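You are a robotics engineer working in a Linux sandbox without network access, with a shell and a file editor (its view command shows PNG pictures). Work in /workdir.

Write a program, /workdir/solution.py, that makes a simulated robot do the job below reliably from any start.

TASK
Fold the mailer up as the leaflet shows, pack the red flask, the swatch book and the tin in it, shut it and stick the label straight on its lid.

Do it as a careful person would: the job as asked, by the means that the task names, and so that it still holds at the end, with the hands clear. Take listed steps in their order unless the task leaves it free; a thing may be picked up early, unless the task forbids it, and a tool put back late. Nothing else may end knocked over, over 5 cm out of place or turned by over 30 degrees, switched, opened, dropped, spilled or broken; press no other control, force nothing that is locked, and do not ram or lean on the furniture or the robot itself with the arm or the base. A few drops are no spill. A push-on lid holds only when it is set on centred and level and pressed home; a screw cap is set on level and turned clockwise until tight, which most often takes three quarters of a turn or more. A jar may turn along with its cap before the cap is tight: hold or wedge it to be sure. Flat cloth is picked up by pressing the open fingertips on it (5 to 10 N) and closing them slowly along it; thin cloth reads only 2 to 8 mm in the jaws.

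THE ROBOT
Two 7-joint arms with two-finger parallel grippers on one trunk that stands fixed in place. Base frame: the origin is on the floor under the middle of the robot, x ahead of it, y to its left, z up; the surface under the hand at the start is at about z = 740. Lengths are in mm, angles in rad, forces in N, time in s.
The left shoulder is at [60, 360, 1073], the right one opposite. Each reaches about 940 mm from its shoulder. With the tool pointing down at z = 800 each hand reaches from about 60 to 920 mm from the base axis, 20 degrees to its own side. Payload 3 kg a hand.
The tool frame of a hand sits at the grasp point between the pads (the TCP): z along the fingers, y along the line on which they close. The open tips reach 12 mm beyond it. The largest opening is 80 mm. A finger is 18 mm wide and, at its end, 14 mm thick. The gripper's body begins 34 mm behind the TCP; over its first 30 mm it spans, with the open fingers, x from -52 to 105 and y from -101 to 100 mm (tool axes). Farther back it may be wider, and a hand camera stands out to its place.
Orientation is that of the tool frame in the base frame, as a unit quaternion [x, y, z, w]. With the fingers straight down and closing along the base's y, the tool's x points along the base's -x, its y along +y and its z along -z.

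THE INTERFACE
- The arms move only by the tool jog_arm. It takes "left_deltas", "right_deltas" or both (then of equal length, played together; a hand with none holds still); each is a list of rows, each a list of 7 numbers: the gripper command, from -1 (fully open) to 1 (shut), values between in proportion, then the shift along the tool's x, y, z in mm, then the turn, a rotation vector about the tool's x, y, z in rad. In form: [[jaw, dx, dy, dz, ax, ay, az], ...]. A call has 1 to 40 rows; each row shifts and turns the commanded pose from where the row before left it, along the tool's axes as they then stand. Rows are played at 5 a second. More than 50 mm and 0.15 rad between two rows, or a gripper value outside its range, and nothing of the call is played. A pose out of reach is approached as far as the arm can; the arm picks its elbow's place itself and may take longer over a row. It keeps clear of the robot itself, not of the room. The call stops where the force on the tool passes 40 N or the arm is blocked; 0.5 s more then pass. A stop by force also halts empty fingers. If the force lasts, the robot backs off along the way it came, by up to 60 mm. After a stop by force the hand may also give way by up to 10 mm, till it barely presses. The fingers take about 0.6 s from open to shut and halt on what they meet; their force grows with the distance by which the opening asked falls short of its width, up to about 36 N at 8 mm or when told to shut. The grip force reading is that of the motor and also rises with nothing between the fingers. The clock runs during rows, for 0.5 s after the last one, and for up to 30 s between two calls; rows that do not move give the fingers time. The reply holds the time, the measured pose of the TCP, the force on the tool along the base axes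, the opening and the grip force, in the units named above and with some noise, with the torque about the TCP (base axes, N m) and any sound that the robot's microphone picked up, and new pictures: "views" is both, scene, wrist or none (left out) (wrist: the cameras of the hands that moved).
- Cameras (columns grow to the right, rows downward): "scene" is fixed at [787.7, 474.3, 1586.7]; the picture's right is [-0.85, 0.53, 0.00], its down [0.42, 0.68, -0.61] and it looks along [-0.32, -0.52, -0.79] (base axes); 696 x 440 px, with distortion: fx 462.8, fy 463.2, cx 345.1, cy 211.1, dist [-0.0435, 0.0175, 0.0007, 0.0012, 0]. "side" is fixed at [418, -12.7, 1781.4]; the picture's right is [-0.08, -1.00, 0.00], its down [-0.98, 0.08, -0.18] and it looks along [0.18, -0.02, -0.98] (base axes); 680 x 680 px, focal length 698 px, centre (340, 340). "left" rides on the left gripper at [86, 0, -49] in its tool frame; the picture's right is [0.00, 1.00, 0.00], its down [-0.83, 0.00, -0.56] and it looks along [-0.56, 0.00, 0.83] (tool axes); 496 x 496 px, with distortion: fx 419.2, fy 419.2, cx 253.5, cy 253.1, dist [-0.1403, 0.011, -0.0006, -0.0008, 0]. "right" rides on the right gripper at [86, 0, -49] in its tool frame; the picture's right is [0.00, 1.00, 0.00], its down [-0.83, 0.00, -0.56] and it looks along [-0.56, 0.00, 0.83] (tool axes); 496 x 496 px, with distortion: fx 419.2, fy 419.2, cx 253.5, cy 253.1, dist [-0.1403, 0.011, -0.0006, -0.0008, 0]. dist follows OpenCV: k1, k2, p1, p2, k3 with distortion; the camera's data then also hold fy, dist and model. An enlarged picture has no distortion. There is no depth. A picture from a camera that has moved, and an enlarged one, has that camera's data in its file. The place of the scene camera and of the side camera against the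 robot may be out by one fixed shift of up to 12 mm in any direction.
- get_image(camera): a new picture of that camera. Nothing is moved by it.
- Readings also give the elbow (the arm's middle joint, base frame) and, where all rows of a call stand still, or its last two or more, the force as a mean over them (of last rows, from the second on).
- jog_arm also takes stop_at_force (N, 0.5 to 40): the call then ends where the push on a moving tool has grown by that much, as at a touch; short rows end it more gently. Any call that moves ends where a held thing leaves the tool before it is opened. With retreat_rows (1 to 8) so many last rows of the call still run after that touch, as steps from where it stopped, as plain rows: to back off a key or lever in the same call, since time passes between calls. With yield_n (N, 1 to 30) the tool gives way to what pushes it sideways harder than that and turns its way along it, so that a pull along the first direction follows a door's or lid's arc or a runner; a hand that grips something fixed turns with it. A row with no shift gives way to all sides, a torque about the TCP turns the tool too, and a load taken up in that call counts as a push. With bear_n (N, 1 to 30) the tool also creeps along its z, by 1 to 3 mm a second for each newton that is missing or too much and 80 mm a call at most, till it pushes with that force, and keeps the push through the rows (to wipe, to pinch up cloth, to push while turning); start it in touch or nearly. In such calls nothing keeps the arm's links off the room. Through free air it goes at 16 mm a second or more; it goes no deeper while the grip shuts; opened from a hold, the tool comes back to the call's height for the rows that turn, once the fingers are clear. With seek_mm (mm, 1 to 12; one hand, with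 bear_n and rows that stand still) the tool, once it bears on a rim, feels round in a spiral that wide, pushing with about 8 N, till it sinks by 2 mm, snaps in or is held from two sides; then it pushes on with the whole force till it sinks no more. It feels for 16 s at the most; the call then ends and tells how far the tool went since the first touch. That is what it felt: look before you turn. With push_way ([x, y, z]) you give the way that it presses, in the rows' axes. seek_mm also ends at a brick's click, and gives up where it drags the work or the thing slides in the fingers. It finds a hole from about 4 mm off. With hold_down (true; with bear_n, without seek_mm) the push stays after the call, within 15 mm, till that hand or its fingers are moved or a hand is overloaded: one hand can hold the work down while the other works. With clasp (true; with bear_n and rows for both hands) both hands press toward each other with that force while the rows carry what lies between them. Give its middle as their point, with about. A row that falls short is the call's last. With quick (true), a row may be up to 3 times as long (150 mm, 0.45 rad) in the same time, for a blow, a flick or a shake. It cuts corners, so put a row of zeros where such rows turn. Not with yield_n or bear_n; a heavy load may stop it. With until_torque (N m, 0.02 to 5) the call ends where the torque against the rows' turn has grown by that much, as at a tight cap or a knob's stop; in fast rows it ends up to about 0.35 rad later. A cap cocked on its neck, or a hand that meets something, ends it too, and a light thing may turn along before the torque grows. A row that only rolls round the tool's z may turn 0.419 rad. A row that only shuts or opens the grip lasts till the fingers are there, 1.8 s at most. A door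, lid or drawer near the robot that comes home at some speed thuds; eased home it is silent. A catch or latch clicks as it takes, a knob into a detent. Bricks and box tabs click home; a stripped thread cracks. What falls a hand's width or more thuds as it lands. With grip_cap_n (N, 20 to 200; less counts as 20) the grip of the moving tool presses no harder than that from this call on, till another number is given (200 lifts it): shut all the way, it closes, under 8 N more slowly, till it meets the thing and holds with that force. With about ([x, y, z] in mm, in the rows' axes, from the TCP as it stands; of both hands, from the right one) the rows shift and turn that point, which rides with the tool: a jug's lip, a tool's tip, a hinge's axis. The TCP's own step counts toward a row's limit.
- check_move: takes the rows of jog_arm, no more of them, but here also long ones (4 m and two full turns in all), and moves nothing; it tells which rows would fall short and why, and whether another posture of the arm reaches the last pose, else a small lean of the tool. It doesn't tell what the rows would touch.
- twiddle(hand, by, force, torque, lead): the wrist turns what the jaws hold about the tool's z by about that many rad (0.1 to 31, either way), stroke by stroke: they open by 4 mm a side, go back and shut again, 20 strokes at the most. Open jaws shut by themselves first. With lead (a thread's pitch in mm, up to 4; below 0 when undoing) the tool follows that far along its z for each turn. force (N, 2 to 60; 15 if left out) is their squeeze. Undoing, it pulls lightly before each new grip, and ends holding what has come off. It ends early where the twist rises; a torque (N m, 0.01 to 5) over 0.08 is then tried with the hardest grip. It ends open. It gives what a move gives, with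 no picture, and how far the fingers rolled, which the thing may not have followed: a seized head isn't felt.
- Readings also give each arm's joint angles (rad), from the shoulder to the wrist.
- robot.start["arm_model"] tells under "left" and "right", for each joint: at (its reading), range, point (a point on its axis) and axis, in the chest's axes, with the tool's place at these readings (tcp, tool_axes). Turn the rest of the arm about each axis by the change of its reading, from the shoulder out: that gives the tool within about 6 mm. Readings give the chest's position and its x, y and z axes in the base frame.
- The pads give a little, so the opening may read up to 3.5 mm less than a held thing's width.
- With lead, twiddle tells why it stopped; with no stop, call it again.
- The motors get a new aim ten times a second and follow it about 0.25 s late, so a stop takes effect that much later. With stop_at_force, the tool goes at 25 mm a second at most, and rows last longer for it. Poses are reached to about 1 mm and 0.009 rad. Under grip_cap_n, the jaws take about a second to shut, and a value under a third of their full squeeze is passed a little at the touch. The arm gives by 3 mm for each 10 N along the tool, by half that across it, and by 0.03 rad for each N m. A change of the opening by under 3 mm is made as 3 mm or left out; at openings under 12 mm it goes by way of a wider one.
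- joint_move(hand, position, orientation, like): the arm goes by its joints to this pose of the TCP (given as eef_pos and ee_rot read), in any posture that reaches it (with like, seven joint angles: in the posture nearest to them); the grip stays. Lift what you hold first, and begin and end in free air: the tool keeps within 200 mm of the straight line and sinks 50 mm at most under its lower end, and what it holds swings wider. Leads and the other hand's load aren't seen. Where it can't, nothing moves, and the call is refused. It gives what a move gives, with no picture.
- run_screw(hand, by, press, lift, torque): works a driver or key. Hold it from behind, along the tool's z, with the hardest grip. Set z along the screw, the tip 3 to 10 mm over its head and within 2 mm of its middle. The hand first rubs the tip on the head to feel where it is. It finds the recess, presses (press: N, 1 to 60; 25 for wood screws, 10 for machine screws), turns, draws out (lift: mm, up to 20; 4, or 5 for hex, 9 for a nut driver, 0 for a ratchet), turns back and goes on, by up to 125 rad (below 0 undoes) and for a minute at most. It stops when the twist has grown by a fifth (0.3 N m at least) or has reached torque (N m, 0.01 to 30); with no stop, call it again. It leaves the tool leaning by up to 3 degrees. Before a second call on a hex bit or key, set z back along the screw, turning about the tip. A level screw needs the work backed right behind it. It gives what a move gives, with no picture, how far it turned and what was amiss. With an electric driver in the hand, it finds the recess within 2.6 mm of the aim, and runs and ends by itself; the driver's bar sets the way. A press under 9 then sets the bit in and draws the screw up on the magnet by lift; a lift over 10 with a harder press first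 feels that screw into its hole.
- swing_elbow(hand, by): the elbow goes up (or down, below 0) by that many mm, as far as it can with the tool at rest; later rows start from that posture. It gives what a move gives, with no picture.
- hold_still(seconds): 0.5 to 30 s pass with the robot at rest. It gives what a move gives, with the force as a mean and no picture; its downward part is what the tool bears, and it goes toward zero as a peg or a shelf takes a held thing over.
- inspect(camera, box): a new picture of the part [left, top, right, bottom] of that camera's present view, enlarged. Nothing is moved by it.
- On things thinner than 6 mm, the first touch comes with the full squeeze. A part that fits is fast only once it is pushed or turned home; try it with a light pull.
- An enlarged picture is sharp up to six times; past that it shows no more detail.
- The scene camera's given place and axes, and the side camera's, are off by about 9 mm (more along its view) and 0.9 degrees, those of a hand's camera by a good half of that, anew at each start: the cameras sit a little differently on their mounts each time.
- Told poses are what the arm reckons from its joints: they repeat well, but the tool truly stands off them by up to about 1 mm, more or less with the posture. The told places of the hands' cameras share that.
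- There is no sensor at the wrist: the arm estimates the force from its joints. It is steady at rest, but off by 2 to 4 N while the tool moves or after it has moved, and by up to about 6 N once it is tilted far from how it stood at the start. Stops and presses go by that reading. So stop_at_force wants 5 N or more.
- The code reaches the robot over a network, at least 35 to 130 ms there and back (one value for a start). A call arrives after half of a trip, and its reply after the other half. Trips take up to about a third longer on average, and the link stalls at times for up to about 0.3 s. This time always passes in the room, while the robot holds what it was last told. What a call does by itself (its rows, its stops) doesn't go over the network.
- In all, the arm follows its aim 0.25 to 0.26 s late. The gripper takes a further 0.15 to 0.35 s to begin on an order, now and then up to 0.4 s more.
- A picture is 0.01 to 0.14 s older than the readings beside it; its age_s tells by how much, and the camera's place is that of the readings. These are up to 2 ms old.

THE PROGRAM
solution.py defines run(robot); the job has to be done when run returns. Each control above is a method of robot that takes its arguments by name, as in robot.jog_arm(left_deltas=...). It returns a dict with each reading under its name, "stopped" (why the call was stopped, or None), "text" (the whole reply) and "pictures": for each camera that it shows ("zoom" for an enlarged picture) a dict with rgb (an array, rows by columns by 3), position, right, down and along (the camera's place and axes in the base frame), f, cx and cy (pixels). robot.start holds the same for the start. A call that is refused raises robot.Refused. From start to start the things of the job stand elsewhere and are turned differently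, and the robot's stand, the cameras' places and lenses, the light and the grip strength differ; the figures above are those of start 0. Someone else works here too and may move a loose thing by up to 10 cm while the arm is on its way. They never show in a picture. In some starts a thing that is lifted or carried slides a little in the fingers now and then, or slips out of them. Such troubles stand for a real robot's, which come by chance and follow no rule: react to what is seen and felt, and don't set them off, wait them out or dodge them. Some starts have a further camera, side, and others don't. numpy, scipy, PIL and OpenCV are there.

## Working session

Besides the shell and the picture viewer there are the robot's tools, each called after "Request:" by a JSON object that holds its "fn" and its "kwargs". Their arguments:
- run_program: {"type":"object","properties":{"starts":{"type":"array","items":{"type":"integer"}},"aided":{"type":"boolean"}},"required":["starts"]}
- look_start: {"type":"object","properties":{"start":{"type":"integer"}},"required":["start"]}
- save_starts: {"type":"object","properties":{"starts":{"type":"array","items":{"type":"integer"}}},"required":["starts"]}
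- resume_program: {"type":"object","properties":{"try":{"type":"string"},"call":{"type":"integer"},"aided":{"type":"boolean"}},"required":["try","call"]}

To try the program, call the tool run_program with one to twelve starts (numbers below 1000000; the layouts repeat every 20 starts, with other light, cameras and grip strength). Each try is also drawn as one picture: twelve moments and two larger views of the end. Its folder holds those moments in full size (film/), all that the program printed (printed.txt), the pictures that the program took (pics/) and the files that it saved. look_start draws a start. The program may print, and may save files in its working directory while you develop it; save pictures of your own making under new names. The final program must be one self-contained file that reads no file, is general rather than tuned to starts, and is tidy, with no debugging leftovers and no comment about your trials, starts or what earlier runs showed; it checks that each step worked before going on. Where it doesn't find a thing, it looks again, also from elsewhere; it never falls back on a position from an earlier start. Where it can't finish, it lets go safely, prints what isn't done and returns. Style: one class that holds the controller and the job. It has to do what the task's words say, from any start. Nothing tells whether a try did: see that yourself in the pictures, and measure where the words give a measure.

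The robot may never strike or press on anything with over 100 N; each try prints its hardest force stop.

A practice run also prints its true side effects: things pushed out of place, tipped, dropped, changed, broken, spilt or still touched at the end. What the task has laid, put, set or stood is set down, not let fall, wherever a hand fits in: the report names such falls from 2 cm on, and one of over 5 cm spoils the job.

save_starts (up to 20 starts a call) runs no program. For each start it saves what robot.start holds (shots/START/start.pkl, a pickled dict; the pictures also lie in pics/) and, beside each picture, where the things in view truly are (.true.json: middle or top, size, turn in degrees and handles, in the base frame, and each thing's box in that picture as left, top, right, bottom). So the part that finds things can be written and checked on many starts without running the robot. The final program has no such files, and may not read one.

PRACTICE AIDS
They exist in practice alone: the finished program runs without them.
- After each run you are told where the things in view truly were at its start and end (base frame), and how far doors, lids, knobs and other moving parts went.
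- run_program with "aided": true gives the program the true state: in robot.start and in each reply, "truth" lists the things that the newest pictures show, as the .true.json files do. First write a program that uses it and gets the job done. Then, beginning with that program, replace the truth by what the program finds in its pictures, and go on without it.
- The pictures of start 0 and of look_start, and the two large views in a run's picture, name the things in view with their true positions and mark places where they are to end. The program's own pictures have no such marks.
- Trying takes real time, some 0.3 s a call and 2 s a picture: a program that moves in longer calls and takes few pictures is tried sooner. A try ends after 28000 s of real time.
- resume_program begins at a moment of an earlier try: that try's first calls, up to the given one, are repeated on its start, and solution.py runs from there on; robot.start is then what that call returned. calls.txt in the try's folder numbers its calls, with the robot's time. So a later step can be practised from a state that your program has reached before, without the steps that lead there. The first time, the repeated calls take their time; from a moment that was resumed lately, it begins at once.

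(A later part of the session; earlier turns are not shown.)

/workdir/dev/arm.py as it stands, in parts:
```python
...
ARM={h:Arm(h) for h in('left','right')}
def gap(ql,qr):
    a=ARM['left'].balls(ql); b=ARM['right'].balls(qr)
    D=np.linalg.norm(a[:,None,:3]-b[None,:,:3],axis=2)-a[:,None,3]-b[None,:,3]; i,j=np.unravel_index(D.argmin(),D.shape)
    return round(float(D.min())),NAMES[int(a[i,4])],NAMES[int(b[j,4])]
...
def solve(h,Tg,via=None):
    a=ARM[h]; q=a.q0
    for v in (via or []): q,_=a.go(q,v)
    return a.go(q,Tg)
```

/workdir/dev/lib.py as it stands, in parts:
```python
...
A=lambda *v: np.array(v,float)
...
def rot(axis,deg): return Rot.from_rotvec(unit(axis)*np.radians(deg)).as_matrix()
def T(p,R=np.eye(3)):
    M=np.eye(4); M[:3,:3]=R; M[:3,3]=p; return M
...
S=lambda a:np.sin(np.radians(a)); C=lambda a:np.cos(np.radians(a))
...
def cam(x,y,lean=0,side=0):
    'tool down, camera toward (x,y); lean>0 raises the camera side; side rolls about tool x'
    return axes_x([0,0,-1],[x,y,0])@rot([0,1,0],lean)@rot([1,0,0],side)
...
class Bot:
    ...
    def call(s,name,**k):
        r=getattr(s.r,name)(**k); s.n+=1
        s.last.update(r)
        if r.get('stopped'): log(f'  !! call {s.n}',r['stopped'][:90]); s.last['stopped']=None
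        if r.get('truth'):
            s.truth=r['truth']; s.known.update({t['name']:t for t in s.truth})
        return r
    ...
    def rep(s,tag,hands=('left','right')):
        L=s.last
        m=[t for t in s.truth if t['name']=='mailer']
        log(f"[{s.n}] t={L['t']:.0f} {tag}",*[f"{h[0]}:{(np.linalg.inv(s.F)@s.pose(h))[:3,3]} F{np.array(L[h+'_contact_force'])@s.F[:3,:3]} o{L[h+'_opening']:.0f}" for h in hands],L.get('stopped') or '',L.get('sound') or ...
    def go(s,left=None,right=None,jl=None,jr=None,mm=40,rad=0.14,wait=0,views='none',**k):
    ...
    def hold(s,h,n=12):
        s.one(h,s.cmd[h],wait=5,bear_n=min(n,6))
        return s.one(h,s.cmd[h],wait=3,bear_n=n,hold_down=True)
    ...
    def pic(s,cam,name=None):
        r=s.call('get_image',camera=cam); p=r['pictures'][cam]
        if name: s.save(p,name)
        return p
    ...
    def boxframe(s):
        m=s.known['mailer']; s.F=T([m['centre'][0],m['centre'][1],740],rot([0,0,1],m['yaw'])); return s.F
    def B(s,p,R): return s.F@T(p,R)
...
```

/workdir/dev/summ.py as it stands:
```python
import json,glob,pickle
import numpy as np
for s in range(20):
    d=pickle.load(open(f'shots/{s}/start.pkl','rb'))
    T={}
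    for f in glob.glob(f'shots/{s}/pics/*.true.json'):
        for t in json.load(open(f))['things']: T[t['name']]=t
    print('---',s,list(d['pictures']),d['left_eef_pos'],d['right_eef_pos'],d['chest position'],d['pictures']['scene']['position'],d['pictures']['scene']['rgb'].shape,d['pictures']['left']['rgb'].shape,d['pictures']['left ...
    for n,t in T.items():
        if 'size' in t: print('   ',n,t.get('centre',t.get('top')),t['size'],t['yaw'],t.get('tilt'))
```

View /workdir/start0/pics/000_scene.png

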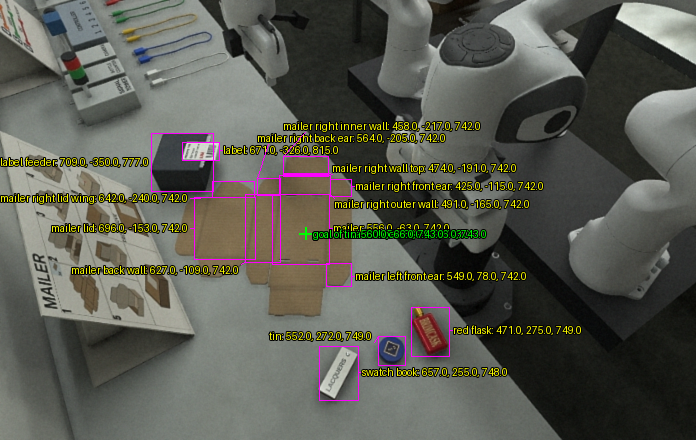

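```bash
cd /workdir; ls tmp pics dev shots/0 shots/0/pics; python3 -c "
import json
d=json.load(open('shots/0/pics/000_side.true.json')) if __import__('os').path.exists('shots/0/pics/000_side.true.json') else None
print(type(d))
for t in (d if isinstance(d,list) else d.get('things',d)): print(t)
" | cut -c1-330; python3 dev/summ.py; cat dev/arm.py
```

```text
dev:
L
__pycache__
arm.py
lib.py
mont.py
summ.py

pics:

shots/0:
pics
start.pkl

shots/0/pics:
000_left.json
000_left.png
000_left.true.json
000_right.json
000_right.png
000_right.true.json
000_scene.json
000_scene.png
000_scene.true.json
000_side.json
000_side.png
000_side.true.json

tmp:
a.png
b.png
log.txt
r.py
sc0.png
sc1.png
sc2.png
sc3.png
sd0.png
sd1.png
t.py
<class 'dict'>
{'name': 'mailer', 'centre': [556.0, -63.0, 742.0], 'size': [186.0, 113.0, 3.0], 'yaw': -123.0, 'tilt': 0, 'foot_top_z': [740.0, 743.0], 'box': [294, 309, 439, 434]}
{'name': 'red flask', 'centre': [471.0, 275.0, 749.0], 'size': [44.0, 92.0, 18.0], 'yaw': 169.0, 'tilt': 0, 'foot_top_z': [740.0, 758.0], 'box': [125, 448, 174, 464]}
{'name': 'mailer inside', 'top': [560.0, -66.0, 743.0], 'size': [142.0, 86.0], 'yaw': -123.0}
{'name': 'swatch book', 'centre': [657.0, 255.0, 748.0], 'size': [32.0, 88.0, 16.0], 'yaw': 120.0, 'tilt': 0, 'foot_top_z': [740.0, 756.0], 'box': [124, 292, 176, 352]}
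{'name': 'tin', 'centre': [552.0, 272.0, 749.0], 'size': [48.0, 48.0, 18.0], 'yaw': 171.0, 'tilt': 0, 'foot_top_z': [740.0, 758.0], 'box': [124, 375, 159, 408]}
{'name': 'label', 'centre': [671.0, -326.0, 815.0], 'size': [56.0, 76.0, 0.0], 'yaw': -122.0, 'tilt': 0, 'foot_top_z': [815.0, 816.0], 'box': [514, 237, 572, 293]}
{'name': 'mailer right back ear', 'centre': [564.0, -205.0, 742.0], 'handles': [[550.0, -219.0, 742.0]], 'moves': 'turns', 'axis': [-0.84, 0.54, 0.0], 'pivot': [579.0, -185.0, 742.0], 'now': -0.0, 'shut_open': [90.0, 0.0], 'box': [438, 334, 478, 378]}
{'name': 'mailer right wall top', 'centre': [474.0, -191.0, 742.0], 'moves': 'turns', 'axis': [-0.84, 0.54, 0.0], 'pivot': [476.0, -188.0, 742.0], 'now': -0.0, 'shut_open': [90.0, 0.0], 'box': [440, 385, 475, 451]}
{'name': 'mailer right inner wall', 'centre': [458.0, -217.0, 742.0], 'handles': [[447.0, -233.0, 742.0]], 'moves': 'turns', 'axis': [-0.84, 0.54, 0.0], 'pivot': [472.0, -194.0, 742.0], 'now': 0.0, 'shut_open': [90.0, 0.0], 'box': [444, 387, 504, 466]}
{'name': 'mailer right outer wall', 'centre': [491.0, -165.0, 742.0], 'moves': 'turns', 'axis': [-0.84, 0.54, 0.0], 'pivot': [506.0, -142.0, 742.0], 'now': 0.0, 'shut_open': [90.0, 0.0], 'box': [405, 366, 473, 452]}
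{'name': 'mailer right lid wing', 'centre': [642.0, -240.0, 742.0], 'handles': [[642.0, -261.0, 741.0]], 'moves': 'turns', 'axis': [-0.84, 0.54, 0.0], 'pivot': [651.0, -221.0, 742.0], 'now': 0.0, 'shut_open': [90.0, 0.0], 'box': [449, 272, 500, 331]}
{'name': 'mailer left front ear', 'centre': [549.0, 78.0, 742.0], 'handles': [[563.0, 92.0, 742.0]], 'moves': 'turns', 'axis': [0.84, -0.54, 0.0], 'pivot': [534.0, 58.0, 742.0], 'now': -0.0, 'shut_open': [90.0, 0.0], 'box': [253, 363, 294, 407]}
{'name': 'label feeder', 'centre': [709.0, -350.0, 777.0], 'size': [120.0, 118.0, 75.0], 'yaw': -122.0, 'tilt': 0, 'foot_top_z': [740.0, 815.0], 'box': [493, 191, 609, 279]}
{'name': 'mailer right front ear', 'centre': [425.0, -115.0, 742.0], 'handles': [[417.0, -134.0, 742.0]], 'moves': 'turns', 'axis': [-0.84, 0.54, 0.0], 'pivot': [436.0, -93.0, 742.0], 'now': -0.0, 'shut_open': [90.0, 0.0], 'box': [387, 434, 432, 472]}
{'name': 'mailer back wall', 'centre': [627.0, -109.0, 742.0], 'moves': 'turns', 'axis': [-0.54, -0.84, 0.0], 'pivot': [604.0, -94.0, 742.0], 'now': -0.1, 'shut_open': [90.0, 0.0], 'box': [331, 279, 454, 365]}
{'name': 'mailer lid', 'centre': [696.0, -153.0, 742.0], 'moves': 'turns', 'axis': [-0.54, -0.84, 0.0], 'pivot': [650.0, -124.0, 742.0], 'now': 0.0, 'shut_open': [90.0, 0.0], 'box': [352, 221, 480, 330]}
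--- 0 ['scene', 'right', 'left', 'side'] [468.5, 212.1, 1043.6] [528.6, -240.5, 1044.7] [-0.3, 0.1, 1072.8] [ 787.7  474.3 1586.7] (440, 696, 3) (496, 496, 3) 419.2
    mailer [556.0, -63.0, 742.0] [186.0, 113.0, 3.0] -123.0 0
    red flask [471.0, 275.0, 749.0] [44.0, 92.0, 18.0] 169.0 0
    mailer inside [560.0, -66.0, 743.0] [142.0, 86.0] -123.0 None
    swatch book [657.0, 255.0, 748.0] [32.0, 88.0, 16.0] 120.0 0
    tin [552.0, 272.0, 749.0] [48.0, 48.0, 18.0] 171.0 0
    label [671.0, -326.0, 815.0] [56.0, 76.0, 0.0] -122.0 0
    label feeder [709.0, -350.0, 777.0] [120.0, 118.0, 75.0] -122.0 0
--- 1 ['scene', 'right', 'left', 'side'] [564.4, 330.5, 1024.1] [602.7, -132.0, 1081.2] [0.0, -0.2, 1073.0] [ 154.1 -668.  1364.9] (440, 696, 3) (496, 496, 3) 419.2
    mailer [401.0, -75.0, 742.0] [186.0, 113.0, 3.0] -49.0 0
    red flask [381.0, 247.0, 749.0] [44.0, 92.0, 18.0] -84.0 0
    mailer inside [404.0, -73.0, 743.0] [142.0, 86.0] -49.0 None
    swatch book [419.0, 427.0, 748.0] [32.0, 88.0, 16.0] -93.0 0
    tin [575.0, 234.0, 749.0] [48.0, 48.0, 18.0] 34.0 0
    label [436.0, -345.0, 815.0] [56.0, 76.0, 0.0] -89.0 0
    mailer leaflet [797.0, 32.0, 873.0] [420.0, 193.0, 265.0] -94.0 0
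--- 2 ['scene', 'right', 'left', 'side'] [647.3, 203.7, 1055.2] [538.3, -217.7, 1004.8] [-0.0, -0.1, 1072.9] [ 285.6 -633.3 1587.9] (440, 696, 3) (496, 496, 3) 419.2
    mailer [415.0, -63.0, 742.0] [186.0, 113.0, 3.0] -100.0 0
    red flask [492.0, 134.0, 752.0] [44.0, 92.0, 18.0] 63.0 0
    mailer inside [419.0, -63.0, 743.0] [142.0, 86.0] -100.0 None
    swatch book [478.0, 263.0, 748.0] [32.0, 88.0, 16.0] -120.0 0
    tin [306.0, 137.0, 749.0] [48.0, 48.0, 18.0] 10.0 0
    label [554.0, -430.0, 815.0] [56.0, 76.0, 0.0] -94.0 0
    label feeder [599.0, -433.0, 777.0] [120.0, 118.0, 75.0] -94.0 0
    mailer leaflet [791.0, -18.0, 873.0] [420.0, 193.0, 265.0] -94.0 0
--- 3 ['scene', 'right', 'left', 'side'] [500.4, 303.1, 1001.3] [626.3, -217.1, 978.4] [-0.1, -0.0, 1073.0] [ 134.5 -699.5 1355. ] (440, 696, 3) (496, 496, 3) 419.2
    mailer [446.0, -42.0, 742.0] [186.0, 113.0, 3.0] -106.0 0
    red flask [393.0, 159.0, 749.0] [44.0, 92.0, 18.0] 132.0 0
    mailer inside [450.0, -43.0, 743.0] [142.0, 86.0] -106.0 None
    swatch book [437.0, 349.0, 748.0] [32.0, 88.0, 16.0] 164.0 0
    tin [550.0, 257.0, 749.0] [48.0, 48.0, 18.0] -60.0 0
    label [455.0, -382.0, 815.0] [56.0, 76.0, 0.0] -53.0 0
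    mailer leaflet [829.0, -165.0, 873.0] [420.0, 193.0, 265.0] -97.0 0
    label feeder [491.0, -355.0, 777.0] [120.0, 118.0, 75.0] -53.0 0
--- 4 ['scene', 'right', 'left', 'side'] [646.8, 151.2, 1030.9] [516.1, -394.0, 1069.1] [-0.0, 0.1, 1073.0] [  93.  -750.6 1396.6] (440, 696, 3) (496, 496, 3) 419.2
    mailer [432.0, -154.0, 742.0] [186.0, 113.0, 3.0] -79.0 0
    red flask [437.0, 214.0, 749.0] [44.0, 92.0, 18.0] -77.0 0
    mailer inside [436.0, -153.0, 743.0] [142.0, 86.0] -79.0 None
    swatch book [513.0, 75.0, 748.0] [32.0, 88.0, 16.0] 156.0 0
    tin [394.0, 128.0, 749.0] [48.0, 48.0, 18.0] 77.0 0
    label [509.0, -448.0, 815.0] [56.0, 76.0, 0.0] -61.0 0
    label feeder [548.0, -426.0, 777.0] [120.0, 118.0, 75.0] -61.0 0
    mailer leaflet [838.0, -93.0, 873.0] [420.0, 193.0, 265.0] -91.0 0
--- 5 ['scene', 'right', 'left', 'side'] [566.7, 409.0, 1029.5] [679.2, -129.5, 998.7] [0.0, -0.1, 1072.8] [ 122.9 1000.3 2202.9] (440, 696, 3) (496, 496, 3) 419.2
    mailer [343.0, -25.0, 742.0] [186.0, 113.0, 3.0] -86.0 0
    red flask [476.0, 262.0, 749.0] [44.0, 92.0, 18.0] -54.0 0
    mailer inside [347.0, -25.0, 743.0] [142.0, 86.0] -86.0 None
    swatch book [535.0, 368.0, 748.0] [32.0, 88.0, 16.0] 62.0 0
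    tin [277.0, 300.0, 749.0] [48.0, 48.0, 18.0] -40.0 0
    label [510.0, -332.0, 815.0] [56.0, 76.0, 0.0] -77.0 0
    mailer leaflet [756.0, -2.0, 873.0] [420.0, 193.0, 265.0] -96.0 0
    label feeder [554.0, -321.0, 777.0] [120.0, 118.0, 75.0] -77.0 0
    long divider [530.0, 700.0, 768.0] [179.0, 3.0, 44.0] -90.0 0
--- 6 ['scene', 'right', 'left', 'side'] [546.5, 290.8, 1040.0] [479.9, -70.6, 997.8] [-0.1, -0.1, 1073.1] [ 193.   734.1 1406.5] (440, 696, 3) (496, 496, 3) 419.2
    mailer [372.0, -3.0, 741.0] [186.0, 113.0, 3.0] -82.0 0
    red flask [372.0, 249.0, 749.0] [44.0, 92.0, 18.0] 68.0 0
    mailer inside [376.0, -3.0, 743.0] [142.0, 86.0] -82.0 None
    swatch book [538.0, 309.0, 748.0] [32.0, 88.0, 16.0] 114.0 0
    tin [430.0, 347.0, 749.0] [48.0, 48.0, 18.0] 151.0 0
    label [320.0, -363.0, 815.0] [56.0, 76.0, 0.0] -101.0 0
--- 7 ['scene', 'right', 'left', 'side'] [452.1, 246.1, 996.3] [578.8, -103.9, 1027.4] [0.1, 0.0, 1073.0] [ 264.7 -610.6 1476.6] (440, 696, 3) (496, 496, 3) 419.2
    mailer [386.0, 8.0, 742.0] [186.0, 113.0, 3.0] 150.0 0
    red flask [307.0, 224.0, 749.0] [44.0, 92.0, 18.0] -104.0 0
    mailer inside [384.0, 5.0, 743.0] [142.0, 86.0] 150.0 None
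    swatch book [574.0, 287.0, 748.0] [32.0, 88.0, 16.0] -22.0 0
    tin [411.0, 366.0, 749.0] [48.0, 48.0, 18.0] -27.0 0
    label [461.0, -338.0, 815.0] [56.0, 76.0, 0.0] -77.0 0
    mailer leaflet [808.0, 24.0, 873.0] [420.0, 193.0, 265.0] -88.0 0
    label feeder [505.0, -328.0, 777.0] [120.0, 118.0, 75.0] -77.0 0
--- 8 ['scene', 'right', 'left', 'side'] [511.4, 250.4, 991.3] [523.4, -225.6, 1002.8] [-0.1, -0.0, 1072.8] [   51.6 -1028.5  1640.9] (440, 696, 3) (496, 496, 3) 419.2
    mailer [395.0, -37.0, 742.0] [186.0, 113.0, 3.0] -104.0 0
    red flask [326.0, 192.0, 749.0] [44.0, 92.0, 18.0] -82.0 0
    mailer inside [399.0, -38.0, 743.0] [142.0, 86.0] -104.0 None
    swatch book [539.0, 206.0, 748.0] [32.0, 88.0, 16.0] -167.0 0
    tin [553.0, 74.0, 749.0] [48.0, 48.0, 18.0] -110.0 0
    label [421.0, -436.0, 815.0] [56.0, 76.0, 0.0] -97.0 0
--- 9 ['scene', 'right', 'left', 'side'] [406.2, 328.5, 1037.3] [406.4, -58.6, 1078.9] [0.1, -0.0, 1073.1] [ 135.1 -663.3 1444.8] (440, 696, 3) (496, 496, 3) 419.2
    mailer [481.0, 54.0, 741.0] [186.0, 113.0, 3.0] -94.0 0
    red flask [348.0, 179.0, 749.0] [44.0, 92.0, 18.0] 140.0 0
    mailer inside [485.0, 53.0, 743.0] [142.0, 86.0] -94.0 None
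    swatch book [406.0, 342.0, 748.0] [32.0, 88.0, 16.0] 98.0 0
    tin [611.0, 352.0, 749.0] [48.0, 48.0, 18.0] -1.0 0
    label [544.0, -384.0, 815.0] [56.0, 76.0, 0.0] -53.0 0
--- 10 ['scene', 'right', 'left', 'side'] [498.7, 214.0, 1044.9] [489.9, -154.2, 1040.1] [-0.0, 0.0, 1073.1] [ 493.5  627.7 1405.8] (440, 696, 3) (496, 496, 3) 419.2
    mailer [583.0, 22.0, 742.0] [186.0, 113.0, 3.0] -179.0 0
    red flask [461.0, 173.0, 749.0] [44.0, 92.0, 18.0] 166.0 0
    mailer inside [583.0, 18.0, 743.0] [142.0, 86.0] -179.0 None
    swatch book [682.0, 219.0, 748.0] [32.0, 88.0, 16.0] 158.0 0
    tin [599.0, 242.0, 749.0] [48.0, 48.0, 18.0] -56.0 0
    label [673.0, -353.0, 815.0] [56.0, 76.0, 0.0] -72.0 0
--- 11 ['scene', 'right', 'left', 'side'] [536.4, 290.3, 996.8] [651.0, -195.1, 984.2] [0.1, -0.1, 1073.0] [ 257.  -735.2 1379. ] (440, 696, 3) (496, 496, 3) 419.2
    mailer [490.0, -27.0, 741.0] [186.0, 113.0, 3.0] -103.0 0
    red flask [548.0, 296.0, 749.0] [44.0, 92.0, 18.0] 57.0 0
    mailer inside [494.0, -28.0, 743.0] [142.0, 86.0] -103.0 None
    swatch book [666.0, 191.0, 748.0] [32.0, 88.0, 16.0] -134.0 0
    tin [761.0, 270.0, 749.0] [48.0, 48.0, 18.0] 21.0 0
    label [506.0, -383.0, 815.0] [56.0, 76.0, 0.0] -75.0 0
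    label feeder [550.0, -371.0, 777.0] [120.0, 118.0, 75.0] -75.0 0
--- 12 ['scene', 'right', 'left', 'side'] [381.8, 396.9, 1006.8] [484.5, 18.8, 1085.2] [-0.1, -0.2, 1073.2] [ 352.5 -814.3 1835.3] (440, 696, 3) (496, 496, 3) 419.2
    mailer [435.0, 68.0, 742.0] [186.0, 113.0, 3.0] 55.0 0
    red flask [389.0, 490.0, 749.0] [44.0, 92.0, 18.0] -97.0 0
    mailer inside [432.0, 71.0, 743.0] [142.0, 86.0] 55.0 None
    swatch book [501.0, 354.0, 748.0] [32.0, 88.0, 16.0] -103.0 0
    tin [329.0, 327.0, 749.0] [48.0, 48.0, 18.0] -108.0 0
    label [301.0, -288.0, 815.0] [56.0, 76.0, 0.0] -55.0 0
--- 13 ['scene', 'right', 'left', 'side'] [406.4, 316.3, 1028.1] [479.4, -71.2, 979.0] [0.0, 0.0, 1073.1] [ 910.7 -690.8 1914.1] (440, 696, 3) (496, 496, 3) 419.2
    mailer [552.0, 94.0, 742.0] [186.0, 113.0, 3.0] -100.0 0
    red flask [508.0, 267.0, 752.0] [44.0, 92.0, 18.0] 2.0 0
    mailer inside [556.0, 94.0, 743.0] [142.0, 86.0] -100.0 None
    swatch book [584.0, 389.0, 748.0] [32.0, 88.0, 16.0] 172.0 0
    tin [742.0, 284.0, 749.0] [48.0, 48.0, 18.0] 12.0 0
    label [555.0, -352.0, 815.0] [56.0, 76.0, 0.0] -113.0 0
--- 14 ['scene', 'right', 'left', 'side'] [533.1, 266.7, 976.7] [549.2, -207.2, 1018.2] [0.0, 0.1, 1073.0] [ 162.2 -652.6 1468.3] (440, 696, 3) (496, 496, 3) 419.2
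    mailer [398.0, -25.0, 741.0] [186.0, 113.0, 3.0] -121.0 0
    red flask [250.0, 207.0, 749.0] [44.0, 92.0, 18.0] -6.0 0
    mailer inside [402.0, -27.0, 743.0] [142.0, 86.0] -121.0 None
    swatch book [314.0, 291.0, 748.0] [32.0, 88.0, 16.0] 84.0 0
    tin [362.0, 210.0, 749.0] [48.0, 48.0, 18.0] 61.0 0
    label [424.0, -334.0, 815.0] [56.0, 76.0, 0.0] -115.0 0
    label feeder [464.0, -353.0, 777.0] [120.0, 118.0, 75.0] -115.0 0
--- 15 ['scene', 'right', 'left', 'side'] [521.4, 334.8, 1038.4] [668.7, -182.3, 1029.9] [0.0, -0.1, 1073.1] [  97.  -621.  1384.5] (440, 696, 3) (496, 496, 3) 419.2
    mailer [340.0, -38.0, 741.0] [186.0, 113.0, 3.0] -90.0 0
    red flask [578.0, 169.0, 749.0] [44.0, 92.0, 18.0] -79.0 0
    mailer inside [344.0, -38.0, 743.0] [142.0, 86.0] -90.0 None
    swatch book [379.0, 303.0, 748.0] [32.0, 88.0, 16.0] 18.0 0
    tin [633.0, 291.0, 749.0] [48.0, 48.0, 18.0] 9.0 0
    label [498.0, -296.0, 815.0] [56.0, 76.0, 0.0] -93.0 0
    mailer leaflet [800.0, -96.0, 873.0] [420.0, 193.0, 265.0] -91.0 0
    label feeder [543.0, -298.0, 777.0] [120.0, 118.0, 75.0] -93.0 0
--- 16 ['scene', 'right', 'left', 'side'] [511.1, 336.9, 1035.9] [605.5, -34.6, 1047.7] [-0.1, -0.1, 1073.0] [  96.2 -869.9 1550. ] (440, 696, 3) (496, 496, 3) 419.2
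    mailer [364.0, -5.0, 741.0] [186.0, 113.0, 3.0] -105.0 0
    red flask [509.0, 312.0, 749.0] [44.0, 92.0, 18.0] -167.0 0
    mailer inside [368.0, -6.0, 743.0] [142.0, 86.0] -105.0 None
    swatch book [512.0, 443.0, 748.0] [32.0, 88.0, 16.0] 175.0 0
    tin [400.0, 291.0, 749.0] [48.0, 48.0, 18.0] 143.0 0
    label [537.0, -234.0, 815.0] [56.0, 76.0, 0.0] -121.0 0
    mailer leaflet [805.0, 114.0, 873.0] [420.0, 193.0, 265.0] -85.0 0
    label feeder [575.0, -257.0, 777.0] [120.0, 118.0, 75.0] -121.0 0
--- 17 ['scene', 'right', 'left', 'side'] [456.4, 268.9, 1040.7] [514.1, -146.4, 1018.0] [0.1, 0.0, 1073.0] [ 347.5  744.5 1417.6] (440, 696, 3) (496, 496, 3) 419.2
    mailer [417.0, -7.0, 741.0] [186.0, 113.0, 3.0] -108.0 0
    red flask [538.0, 257.0, 749.0] [44.0, 92.0, 18.0] -94.0 0
    mailer inside [421.0, -8.0, 743.0] [142.0, 86.0] -108.0 None
    swatch book [334.0, 380.0, 748.0] [32.0, 88.0, 16.0] -27.0 0
    tin [549.0, 364.0, 749.0] [48.0, 48.0, 18.0] -99.0 0
    label [553.0, -294.0, 815.0] [56.0, 76.0, 0.0] -108.0 0
    label feeder [596.0, -308.0, 777.0] [120.0, 118.0, 75.0] -108.0 0
--- 18 ['scene', 'right', 'left', 'side'] [532.0, 341.0, 993.4] [672.6, -190.5, 1016.5] [-0.0, 0.1, 1073.1] [   1.9 -992.2 1537.5] (440, 696, 3) (496, 496, 3) 419.2
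    mailer [542.0, 18.0, 742.0] [186.0, 113.0, 3.0] -149.0 0
    red flask [513.0, 276.0, 749.0] [44.0, 92.0, 18.0] 25.0 0
    mailer inside [544.0, 15.0, 743.0] [142.0, 86.0] -149.0 None
    swatch book [590.0, 340.0, 748.0] [32.0, 88.0, 16.0] 2.0 0
    tin [415.0, 385.0, 749.0] [48.0, 48.0, 18.0] -53.0 0
    label [451.0, -357.0, 815.0] [56.0, 76.0, 0.0] -65.0 0
    label feeder [491.0, -338.0, 777.0] [120.0, 118.0, 75.0] -65.0 0
    mailer leaflet [882.0, 18.0, 873.0] [420.0, 193.0, 265.0] -90.0 0
--- 19 ['scene', 'right', 'left', 'side'] [461.9, 276.0, 1077.4] [597.6, -143.7, 977.0] [0.1, 0.1, 1073.0] [ 194.1 -654.4 1373.2] (440, 696, 3) (496, 496, 3) 419.2
    mailer [490.0, -49.0, 741.0] [186.0, 113.0, 3.0] -105.0 0
    red flask [392.0, 253.0, 749.0] [44.0, 92.0, 18.0] 32.0 0
    mailer inside [494.0, -50.0, 743.0] [142.0, 86.0] -105.0 None
    swatch book [707.0, 218.0, 748.0] [32.0, 88.0, 16.0] 13.0 0
    tin [562.0, 371.0, 749.0] [48.0, 48.0, 18.0] 67.0 0
    label [512.0, -343.0, 815.0] [56.0, 76.0, 0.0] -105.0 0
    label feeder [555.0, -355.0, 777.0] [120.0, 118.0, 75.0] -105.0 0
import sys; sys.path.insert(0,'/workdir/dev')
import pickle,numpy as np
from scipy.spatial.transform import Rotation as Rot
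AM=pickle.load(open('/workdir/shots/0/start.pkl','rb'))['arm_model']; CH=np.array([0,0,1073.])
def rodr(a,t):
    K=np.array([[0,-a[2],a[1]],[a[2],0,-a[0]],[-a[1],a[0],0]]); return np.eye(3)+np.sin(t)*K+(1-np.cos(t))*K@K
class Arm:
    def __init__(s,h):
        m=AM[h]; s.h=h; s.q0=np.array(m['at']); s.P=np.array(m['point'])+CH; s.A=np.array(m['axis']); s.A/=np.linalg.norm(s.A,axis=1)[:,None]
        s.rng=np.array(m['range']); s.M=np.eye(4); s.M[:3,:3]=Rot.from_matrix(np.array(m['tool_axes']).T).as_matrix(); s.M[:3,3]=np.array(m['tcp'])+CH
        P,Ax=s.P,s.A; sg=1 if h=='right' else -1
        side=Ax[5]*sg; f=Ax[4]*sg; up=np.array([0,0,1.]); W=P[4]; top=P[6]+up*107
        s.caps=[(2,P[0],P[2],62),(3,P[3]-Ax[3]*45,P[3]+Ax[3]*45,60),(4,W-f*384,W-f*230,56),(4,W-f*220+side*30,W+side*80,50),
                (5,W,top,50),(5,top+up*5,P[6]+up*50,46),(6,P[6]+up*50,P[6]+up*20,44)]
        t=lambda *p:(s.M@np.array([*p,1.]))[:3]
        s.caps+=[(6,t(0,-72,-62),t(0,72,-62),31),(6,t(88,0,-49),t(30,0,-90),18),(6,t(0,0,-125),t(0,-65*1,-125),28),(6,t(0,0,-125),t(0,65*1,-125),22),(6,t(0,0,0),t(0,0,-40),14)]
    def chain(s,q):
        G=np.eye(4); out=[]; ax=[]; pt=[]
        for i in range(7):
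            ax.append(G[:3,:3]@s.A[i]); pt.append(G[:3,:3]@s.P[i]+G[:3,3])
            E=np.eye(4); E[:3,:3]=rodr(s.A[i],q[i]-s.q0[i]); E[:3,3]=s.P[i]-E[:3,:3]@s.P[i]; G=G@E; out.append(G)
        return out,np.array(ax),np.array(pt)
    def fk(s,q): return s.chain(q)[0][-1]@s.M
    def step(s,q,Tg,n=6,pull=0.0):
        for _ in range(n):
            G,ax,pt=s.chain(q); Tc=G[-1]@s.M
            e=np.r_[(Tg[:3,3]-Tc[:3,3])/1000,Rot.from_matrix(Tg[:3,:3]@Tc[:3,:3].T).as_rotvec()*.3]
            J=np.vstack([np.cross(ax,Tc[:3,3]-pt).T/1000,ax.T*.3]); w=np.ones(7)
            for _ in range(3):
                Jw=J*w; Ji=Jw.T@np.linalg.inv(Jw@Jw.T+1e-5*np.eye(6)); d=w*(Ji@e)
                if pull: d+=w*((np.eye(7)-Ji@Jw)@(pull*(s.q0-q)*[1,1,1,1,1,1,0]))
                bad=((q+d<s.rng[:,0])|(q+d>s.rng[:,1]))&(w>0)
                if not bad.any(): break
                w[bad]=0
            d*=min(1,.3/np.abs(d).max()) if np.abs(d).max()>0 else 1
            q=np.clip(q+d,s.rng[:,0],s.rng[:,1])
        return q
    def go(s,q,Tg,pull=0.02):
        T0=s.fk(q); rv=Rot.from_matrix(T0[:3,:3].T@Tg[:3,:3]).as_rotvec(); d=Tg[:3,3]-T0[:3,3]
        n=int(max(np.linalg.norm(d)/50,np.linalg.norm(rv)/.2))+1
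        for i in range(1,n+1):
            Ti=np.eye(4); Ti[:3,:3]=T0[:3,:3]@Rot.from_rotvec(rv*i/n).as_matrix(); Ti[:3,3]=T0[:3,3]+d*i/n; q=s.step(q,Ti,2,pull)
        q=s.step(q,Tg,3); Tc=s.fk(q)
        return q,np.linalg.norm(Tc[:3,3]-Tg[:3,3])+100*np.linalg.norm(Rot.from_matrix(Tg[:3,:3]@Tc[:3,:3].T).as_rotvec())
    def balls(s,q):
        G=s.chain(q)[0]; out=[]
        for k,(i,a,b,r) in enumerate(s.caps):
            for u in np.linspace(0,1,int(np.linalg.norm(a-b)/15)+2): out.append([*(G[i][:3,:3]@(a+(b-a)*u)+G[i][:3,3]),r,k])
        return np.array(out)
    def margin(s,q): m=np.minimum(q-s.rng[:,0],s.rng[:,1]-q); return round(float(m.min()),2),int(m.argmin())+1
NAMES='upper elbow fore bar wrist wrist2 flange palm cam bump cable finger'.split()
ARM={h:Arm(h) for h in('left','right')}
def gap(ql,qr):
    a=ARM['left'].balls(ql); b=ARM['right'].balls(qr)
    D=np.linalg.norm(a[:,None,:3]-b[None,:,:3],axis=2)-a[:,None,3]-b[None,:,3]; i,j=np.unravel_index(D.argmin(),D.shape)
    return round(float(D.min())),NAMES[int(a[i,4])],NAMES[int(b[j,4])]
def low(h,q):
    a=ARM[h].balls(q); a=a[a[:,4]<7]; return round(float((a[:,2]-a[:,3]).min()-740))
def solve(h,Tg,via=None):
    a=ARM[h]; q=a.q0
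    for v in (via or []): q,_=a.go(q,v)
    return a.go(q,Tg)
```

```bash
cd /workdir
cat > solution.py <<'E'
import sys,os; sys.path.insert(0,'/workdir/dev')
from lib import *
VAR=int(os.getcwd().split('start')[-1])//20 if 'start' in os.getcwd() else 0
def chain(ang,s,L=(55,109.5,48)):
    p=A(56.5,1.5); a=0
    for l,d in zip(L,ang):
        a+=d; u=A(C(a),S(a))
        if s<=l+1e-6: return p+u*s,a
        p=p+u*l; s-=l
    return p,a
def interp(K,n):
    K=np.array(K,float); return [K[i]+(K[i+1]-K[i])*j/n[i] for i in range(len(K)-1) for j in range(1,n[i]+1)]
R1=cam(1,0)
def edge(ang,pre,sag):
    p,a=chain(ang,212.5); return T((0,p[0]+1.5*S(a)+14-pre,p[1]-0.8-sag+12),R1)
def face(ang,s,yaw,lean):
    p,a=chain(ang,s); R=cam(C(yaw),S(yaw),-lean)
    half=14*C(yaw)+7*S(yaw)
    tip=A(0,*(p+1.5*A(S(a),-C(a))))+half*A(0,C(lean),-S(lean))
    return T(tip-12*R[:,2],R)
P1=[edge(k[:3],k[3],k[4]) for k in interp([(0,0,0,1.2,0),(4,3.7,1.4,1.5,0),(13,12,4.4,2.5,0),(30,27,8,3,6),(42,39,11,3,15)],[8,6,6,3])]
P2=[face(k[:3],*k[3:]) for k in interp([(46,43,12,195,0,0),(50,47,14,195,90,15),(62,47,0,160,90,25),(70,42,0,110,90,25),(79,33,0,75,90,25),(92,20,0,48,90,25)],[6,2,3,2,2])]
def P3(a): return face((a,0,0),46,90,25-max(0,a-120)/8)
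RH=cam(0,-1,-18)
@exp
def run(b):
    b.boxframe(); B=b.B; F=b.F; yh=(-35,-45,-30)[VAR]; pre=(1.2,.6,2)[VAR]
    b.go(left=B((0,yh,60),RH),right=B((0,290,60),R1),jl=80,jr=0)
    b.go(left=B((0,yh,21),RH),right=B((0,290,18),R1),mm=15)
    b.hold('left',18); b.rep('hold')
    b.go(right=[B((0,288,12.7),R1),F@edge((0,0,0),pre,0)],mm=1.5,wait=1); b.rep('0',['right'])
    for i in (0,8,14,20):
        j={0:8,8:14,14:20,20:23}[i]
        b.go(right=[F@p for p in P1[i:j]],wait=2); b.rep(f'P1 {j}',['right'])
        if b.known['mailer back wall']['now']<1: return
    for i,j in ((0,6),(6,8),(8,11),(11,13),(13,15)):
        b.go(right=[F@p for p in P2[i:j]],wait=2); b.rep(f'P2 {j}',['right'])
    b.pic('scene','a1')
    for a in range(100,161,10):
        b.go(right=[F@P3(a-5),F@P3(a)],wait=2); b.rep(f'P3 {a}')
        if abs(np.array(b.last['right_contact_force'])).max()>25: break
    b.pic('scene','a2')
    for k in range(VAR):
        b.call('hold_still',seconds=20); b.rep('dwell',['right'])
    b.go(right=[F@P3(x) for x in range(a,89,-10)]+[B((0,130,60),P3(90)[:3,:3])],wait=3); b.rep('off')
    b.pic('scene','a3')
E
cat > tmp/t.py <<'E'
import sys,os; sys.path.insert(0,'/workdir'); os.chdir('/workdir/tmp')
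from solution import *
from arm import *
for yaw in (-179,-150,-135,-120):
  F=T((500,0,740),rot([0,0,1],yaw)); ql,e=solve('left',F@T((0,-35,15),RH)); q=ARM['right'].q0; out=[]
  for p in P1[::6]+P2[::3]+[P3(a) for a in (100,130,160)]:
    q,e=ARM['right'].go(q,F@p); out.append(f"{gap(ql,q)[0]}{gap(ql,q)[1][:2]}{gap(ql,q)[2][:2]}/{e:.0f}")
  print(yaw,*out)
for p in P1+P2: print(p[1:3,3],end=' ')
E
python3 tmp/t.py
```

```text
-179 165baba/0 164baba/0 159baba/0 128bapa/0 34bapa/0 34bapa/0 57bapa/0 63baba/0 44baba/0 21baba/0 -5baba/0 -36baba/0
-150 183wrba/0 187wrba/0 187wrba/0 152wrpa/0 61wrpa/0 101wrpa/0 92flfi/0 79flfi/0 82pafi/0 72pafi/0 50wrba/0 25wrba/0
-135 169wrba/0 173wrba/0 173wrba/0 152wrpa/0 61wrpa/0 101wrpa/0 92flfi/0 79flfi/0 82pafi/0 69wrba/0 44wrba/0 14wrba/0
-120 160wrba/0 164wrba/0 164wrba/0 150wrba/0 61wrpa/0 101wrpa/0 92flfi/0 79flfi/0 82pafi/0 65wrba/0 37wrba/0 4wrba/0
[281.8  16. ] [281.7  19.2] [281.5  22.5] [281.3  25.8] [281.1  29. ] [280.8  32.3] [280.4  35.6] [280.   38.8] [278.4  48.5] [276.3  58. ] [273.8  67.5] [270.8  76.8] [267.3  85.9] [263.4  94.9] [255.4 109.8] [246.  123.8] [235.3 136.9] [223.4 149. ] [210.4 159.9] [196.4 169.5] [174.  179.8] [150.2 186.9] [125.3 190.6] [103.8 192.4] [100.6 191.9] [ 96.4 191.4] [ 91.4 191.1] [ 85.5 190.9] [ 78.8 191.1] [ 70.3 175.4] [ 61.  157.7] [ 62.6 142.6] [ 64.8 127.6] [ 67.5 112.7] [70.  97.7] [72.3 82.5] [71.2 70.8] [67.7 57.4] 
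```

Request:
{"fn": "run_program", "kwargs": {"starts": [18,38,58], "aided": true}}

```text
start 18: the program ran to its end; ended at 18 s after 8 calls; force stops 0; side effects: proof box is still touched; picture: runs/015_start18/film.png
truly, at the start (base frame, mm): mailer middle [542.0, 18.0, 742.0], turned -149.0 degrees; red flask middle [513.0, 276.0, 749.0], turned 25.0 degrees; mailer inside top [544.0, 15.0, 743.0], turned -149.0 degrees; swatch book middle [590.0, 340.0, 748.0], turned 2.0 degrees; tin middle [415.0, 385.0, 749.0], turned -53.0 degrees; label middle [451.0, -357.0, 815.0], turned -65.0 degrees; mailer tuck flap middle [667.0, -192.0, 741.0], turned to 0.0 degrees (shut 90.0, open 0.0); mailer lid middle [627.0, -125.0, 742.0], turned to 0.0 degrees (shut 90.0, open 0.0); mailer left lid wing middle [715.0, -74.0, 742.0], turned to 0.0 degrees (shut 90.0, open 0.0); mailer right lid wing middle [540.0, -178.0, 742.0], turned to -0.0 degrees (shut 90.0, open 0.0); mailer back wall middle [585.0, -54.0, 742.0], turned to -0.1 degrees (shut 90.0, open 0.0); mailer left front ear middle [598.0, 148.0, 742.0], turned to -0.0 degrees (shut 90.0, open 0.0); label feeder middle [491.0, -338.0, 777.0], turned -65.0 degrees; mailer left back ear middle [683.0, 6.0, 742.0], turned to -0.0 degrees (shut 90.0, open 0.0); mailer right back ear middle [486.0, -112.0, 742.0], turned to -0.0 degrees (shut 90.0, open 0.0); mailer leaflet middle [882.0, 18.0, 873.0], turned -90.0 degrees
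truly, at the end (base frame, mm): mailer middle [543.0, 17.0, 741.0], turned -149.0 degrees; red flask middle [513.0, 276.0, 749.0], turned 25.0 degrees; mailer inside top [545.0, 13.0, 743.0], turned -149.0 degrees; swatch book middle [590.0, 340.0, 748.0], turned 2.0 degrees; tin middle [415.0, 385.0, 749.0], turned -53.0 degrees; label middle [451.0, -357.0, 815.0], turned -65.0 degrees; mailer front wall middle [501.0, 88.0, 742.0], turned to 0.2 degrees (shut 90.0, open 0.0); mailer back wall middle [586.0, -56.0, 741.0], turned to -0.0 degrees (shut 90.0, open 0.0); mailer right front ear middle [402.0, 29.0, 742.0], turned to 0.0 degrees (shut 90.0, open 0.0); mailer left front ear middle [600.0, 146.0, 742.0], turned to 0.0 degrees (shut 90.0, open 0.0); mailer right outer wall middle [439.0, -45.0, 742.0], turned to 0.0 degrees (shut 90.0, open 0.0); mailer left outer wall middle [647.0, 78.0, 742.0], turned to 0.0 degrees (shut 90.0, open 0.0); mailer tuck flap middle [668.0, -193.0, 764.0], turned to 0.6 degrees (shut 90.0, open 0.0); mailer right wall top middle [413.0, -61.0, 742.0], turned to -0.0 degrees (shut 90.0, open 0.0); mailer left wall top middle [674.0, 94.0, 742.0], turned to 0.0 degrees (shut 90.0, open 0.0); mailer lid middle [628.0, -126.0, 751.0], turned to 9.5 degrees (shut 90.0, open 0.0)
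truly, parts that move: mailer tuck flap turns from 90 (shut) to 0 (open) degrees: 0 at the start, 0 to 5.1 on the way, 0.6 at the end; mailer lid turns from 90 (shut) to 0 (open) degrees: 0 at the start, 0 to 14.6 on the way, 9.5 at the end; mailer left lid wing turns from 90 (shut) to 0 (open) degrees: 0 at the start, 0 to 0 on the way, 0 at the end; mailer right lid wing turns from 90 (shut) to 0 (open) degrees: -0 at the start, -0 to -0 on the way, -0 at the end; mailer back wall turns from 90 (shut) to 0 (open) degrees: -0.1 at the start, -0.1 to 11.3 on the way, -0 at the end; mailer left front ear turns from 90 (shut) to 0 (open) degrees: -0 at the start, -0 to -0 on the way, 0 at the end; mailer left back ear turns from 90 (shut) to 0 (open) degrees: -0 at the start, -0 to -0 on the way, -0 at the end; mailer right back ear turns from 90 (shut) to 0 (open) degrees: -0 at the start, -0 to -0 on the way, -0 at the end

start 38: the program ran to its end; ended at 9 s after 5 calls; force stops 1, the hardest at 40 N; side effects: proof box is still touched; picture: runs/015_start38/film.png
truly, at the start (base frame, mm): mailer middle [542.0, 18.0, 742.0], turned -149.0 degrees; red flask middle [513.0, 276.0, 749.0], turned 25.0 degrees; mailer inside top [544.0, 15.0, 743.0], turned -149.0 degrees; swatch book middle [590.0, 340.0, 748.0], turned 2.0 degrees; tin middle [415.0, 385.0, 749.0], turned -53.0 degrees; label middle [451.0, -357.0, 815.0], turned -65.0 degrees; mailer lid middle [627.0, -125.0, 742.0], turned to 0.0 degrees (shut 90.0, open 0.0); mailer tuck flap middle [667.0, -192.0, 741.0], turned to 0.0 degrees (shut 90.0, open 0.0); mailer left lid wing middle [715.0, -73.0, 742.0], turned to 0.0 degrees (shut 90.0, open 0.0); mailer back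 wall middle [585.0, -54.0, 742.0], turned to -0.1 degrees (shut 90.0, open 0.0); mailer right lid wing middle [540.0, -178.0, 742.0], turned to -0.0 degrees (shut 90.0, open 0.0); mailer left back ear middle [683.0, 6.0, 742.0], turned to -0.0 degrees (shut 90.0, open 0.0); mailer leaflet middle [882.0, 19.0, 873.0], turned -90.0 degrees; mailer right back ear middle [486.0, -112.0, 742.0], turned to -0.0 degrees (shut 90.0, open 0.0); mailer left outer wall middle [645.0, 80.0, 742.0], turned to 0.0 degrees (shut 90.0, open 0.0); label feeder middle [491.0, -338.0, 777.0], turned -65.0 degrees
truly, at the end (base frame, mm): mailer middle [543.0, 17.0, 741.0], turned -149.0 degrees; red flask middle [513.0, 276.0, 749.0], turned 25.0 degrees; mailer inside top [545.0, 13.0, 743.0], turned -149.0 degrees; swatch book middle [590.0, 340.0, 748.0], turned 2.0 degrees; tin middle [415.0, 385.0, 749.0], turned -53.0 degrees; label middle [451.0, -357.0, 815.0], turned -65.0 degrees; mailer front wall middle [500.0, 89.0, 742.0], turned to 0.2 degrees (shut 90.0, open 0.0); mailer tuck flap middle [668.0, -194.0, 742.0], turned to -0.0 degrees (shut 90.0, open 0.0); mailer left front ear middle [599.0, 146.0, 742.0], turned to 0.0 degrees (shut 90.0, open 0.0); mailer right front ear middle [402.0, 29.0, 742.0], turned to 0.0 degrees (shut 90.0, open 0.0); mailer lid middle [628.0, -126.0, 742.0], turned to 0.0 degrees (shut 90.0, open 0.0); mailer left outer wall middle [647.0, 79.0, 742.0], turned to 0.0 degrees (shut 90.0, open 0.0); mailer back wall middle [586.0, -56.0, 741.0], turned to 0.0 degrees (shut 90.0, open 0.0); mailer right outer wall middle [439.0, -45.0, 742.0], turned to 0.1 degrees (shut 90.0, open 0.0); mailer left wall top middle [673.0, 94.0, 742.0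], turned to 0.0 degrees (shut 90.0, open 0.0); mailer left lid wing middle [716.0, -75.0, 742.0], turned to 0.0 degrees (shut 90.0, open 0.0)
truly, parts that move: mailer lid turns from 90 (shut) to 0 (open) degrees: 0 at the start, 0 to 0 on the way, 0 at the end; mailer tuck flap turns from 90 (shut) to 0 (open) degrees: 0 at the start, 0 to 0 on the way, -0 at the end; mailer left lid wing turns from 90 (shut) to 0 (open) degrees: 0 at the start, 0 to 0 on the way, 0 at the end; mailer back wall turns from 90 (shut) to 0 (open) degrees: -0.1 at the start, -0.1 to -0 on the way, 0 at the end; mailer right lid wing turns from 90 (shut) to 0 (open) degrees: -0 at the start, -0 to -0 on the way, -0 at the end; mailer left back ear turns from 90 (shut) to 0 (open) degrees: -0 at the start, -0 to -0 on the way, -0 at the end; mailer right back ear turns from 90 (shut) to 0 (open) degrees: -0 at the start, -0 to -0 on the way, -0 at the end; mailer left outer wall turns from 90 (shut) to 0 (open) degrees: 0 at the start, 0 to 0 on the way, 0 at the end

start 58: the program ran to its end; ended at 17 s after 8 calls; force stops 0; side effects: proof box is still touched; picture: runs/015_start58/film.png
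truly, at the start (base frame, mm): mailer middle [542.0, 18.0, 742.0], turned -149.0 degrees; red flask middle [513.0, 276.0, 749.0], turned 25.0 degrees; mailer inside top [544.0, 15.0, 743.0], turned -149.0 degrees; swatch book middle [590.0, 340.0, 748.0], turned 2.0 degrees; tin middle [415.0, 385.0, 749.0], turned -53.0 degrees; label middle [451.0, -357.0, 815.0], turned -65.0 degrees; mailer right lid wing middle [540.0, -178.0, 742.0], turned to -0.0 degrees (shut 90.0, open 0.0); mailer right back ear middle [486.0, -112.0, 742.0], turned to -0.0 degrees (shut 90.0, open 0.0); mailer lid middle [627.0, -125.0, 742.0], turned to 0.0 degrees (shut 90.0, open 0.0); mailer back wall middle [585.0, -54.0, 742.0], turned to -0.1 degrees (shut 90.0, open 0.0); label feeder middle [491.0, -338.0, 777.0], turned -65.0 degrees; mailer right outer wall middle [438.0, -44.0, 742.0], turned to -0.0 degrees (shut 90.0, open 0.0); mailer right wall top middle [411.0, -60.0, 742.0], turned to -0.0 degrees (shut 90.0, open 0.0); mailer right inner wall middle [385.0, -75.0, 742.0], turned to 0.0 degrees (shut 90.0, open 0.0); mailer tuck flap middle [667.0, -192.0, 741.0], turned to 0.0 degrees (shut 90.0, open 0.0); mailer front wall middle [499.0, 90.0, 742.0], turned to -0.0 degrees (shut 90.0, open 0.0)
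truly, at the end (base frame, mm): mailer middle [543.0, 17.0, 741.0], turned -149.0 degrees; red flask middle [513.0, 276.0, 749.0], turned 25.0 degrees; mailer inside top [545.0, 13.0, 743.0], turned -149.0 degrees; swatch book middle [590.0, 340.0, 748.0], turned 2.0 degrees; tin middle [415.0, 385.0, 749.0], turned -53.0 degrees; label middle [451.0, -357.0, 815.0], turned -65.0 degrees; mailer front wall middle [500.0, 88.0, 742.0], turned to 0.1 degrees (shut 90.0, open 0.0); mailer back wall middle [586.0, -56.0, 742.0], turned to 0.0 degrees (shut 90.0, open 0.0); mailer left outer wall middle [647.0, 78.0, 742.0], turned to 0.0 degrees (shut 90.0, open 0.0); mailer right outer wall middle [439.0, -45.0, 742.0], turned to 0.0 degrees (shut 90.0, open 0.0); mailer left front ear middle [600.0, 146.0, 742.0], turned to 0.0 degrees (shut 90.0, open 0.0); mailer right front ear middle [402.0, 29.0, 742.0], turned to 0.0 degrees (shut 90.0, open 0.0); mailer left wall top middle [674.0, 94.0, 742.0], turned to 0.0 degrees (shut 90.0, open 0.0); mailer right wall top middle [413.0, -61.0, 742.0], turned to -0.0 degrees (shut 90.0, open 0.0); mailer left back ear middle [684.0, 4.0, 742.0], turned to 0.0 degrees (shut 90.0, open 0.0); mailer right back ear middle [487.0, -113.0, 742.0], turned to 0.0 degrees (shut 90.0, open 0.0)
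truly, parts that move: mailer right lid wing turns from 90 (shut) to 0 (open) degrees: -0 at the start, -0 to -0 on the way, -0 at the end; mailer right back ear turns from 90 (shut) to 0 (open) degrees: -0 at the start, -0 to -0 on the way, 0 at the end; mailer lid turns from 90 (shut) to 0 (open) degrees: 0 at the start, 0 to 13 on the way, 13 at the end; mailer back wall turns from 90 (shut) to 0 (open) degrees: -0.1 at the start, -0.1 to 12.6 on the way, 0 at the end; mailer right outer wall turns from 90 (shut) to 0 (open) degrees: -0 at the start, -0 to -0 on the way, 0 at the end; mailer right wall top turns from 90 (shut) to 0 (open) degrees: -0 at the start, -0 to -0 on the way, -0 at the end; mailer right inner wall turns from 90 (shut) to 0 (open) degrees: 0 at the start, 0 to 0 on the way, 0 at the end; mailer tuck flap turns from 90 (shut) to 0 (open) degrees: 0 at the start, 0 to 4.1 on the way, 4.1 at the end
```

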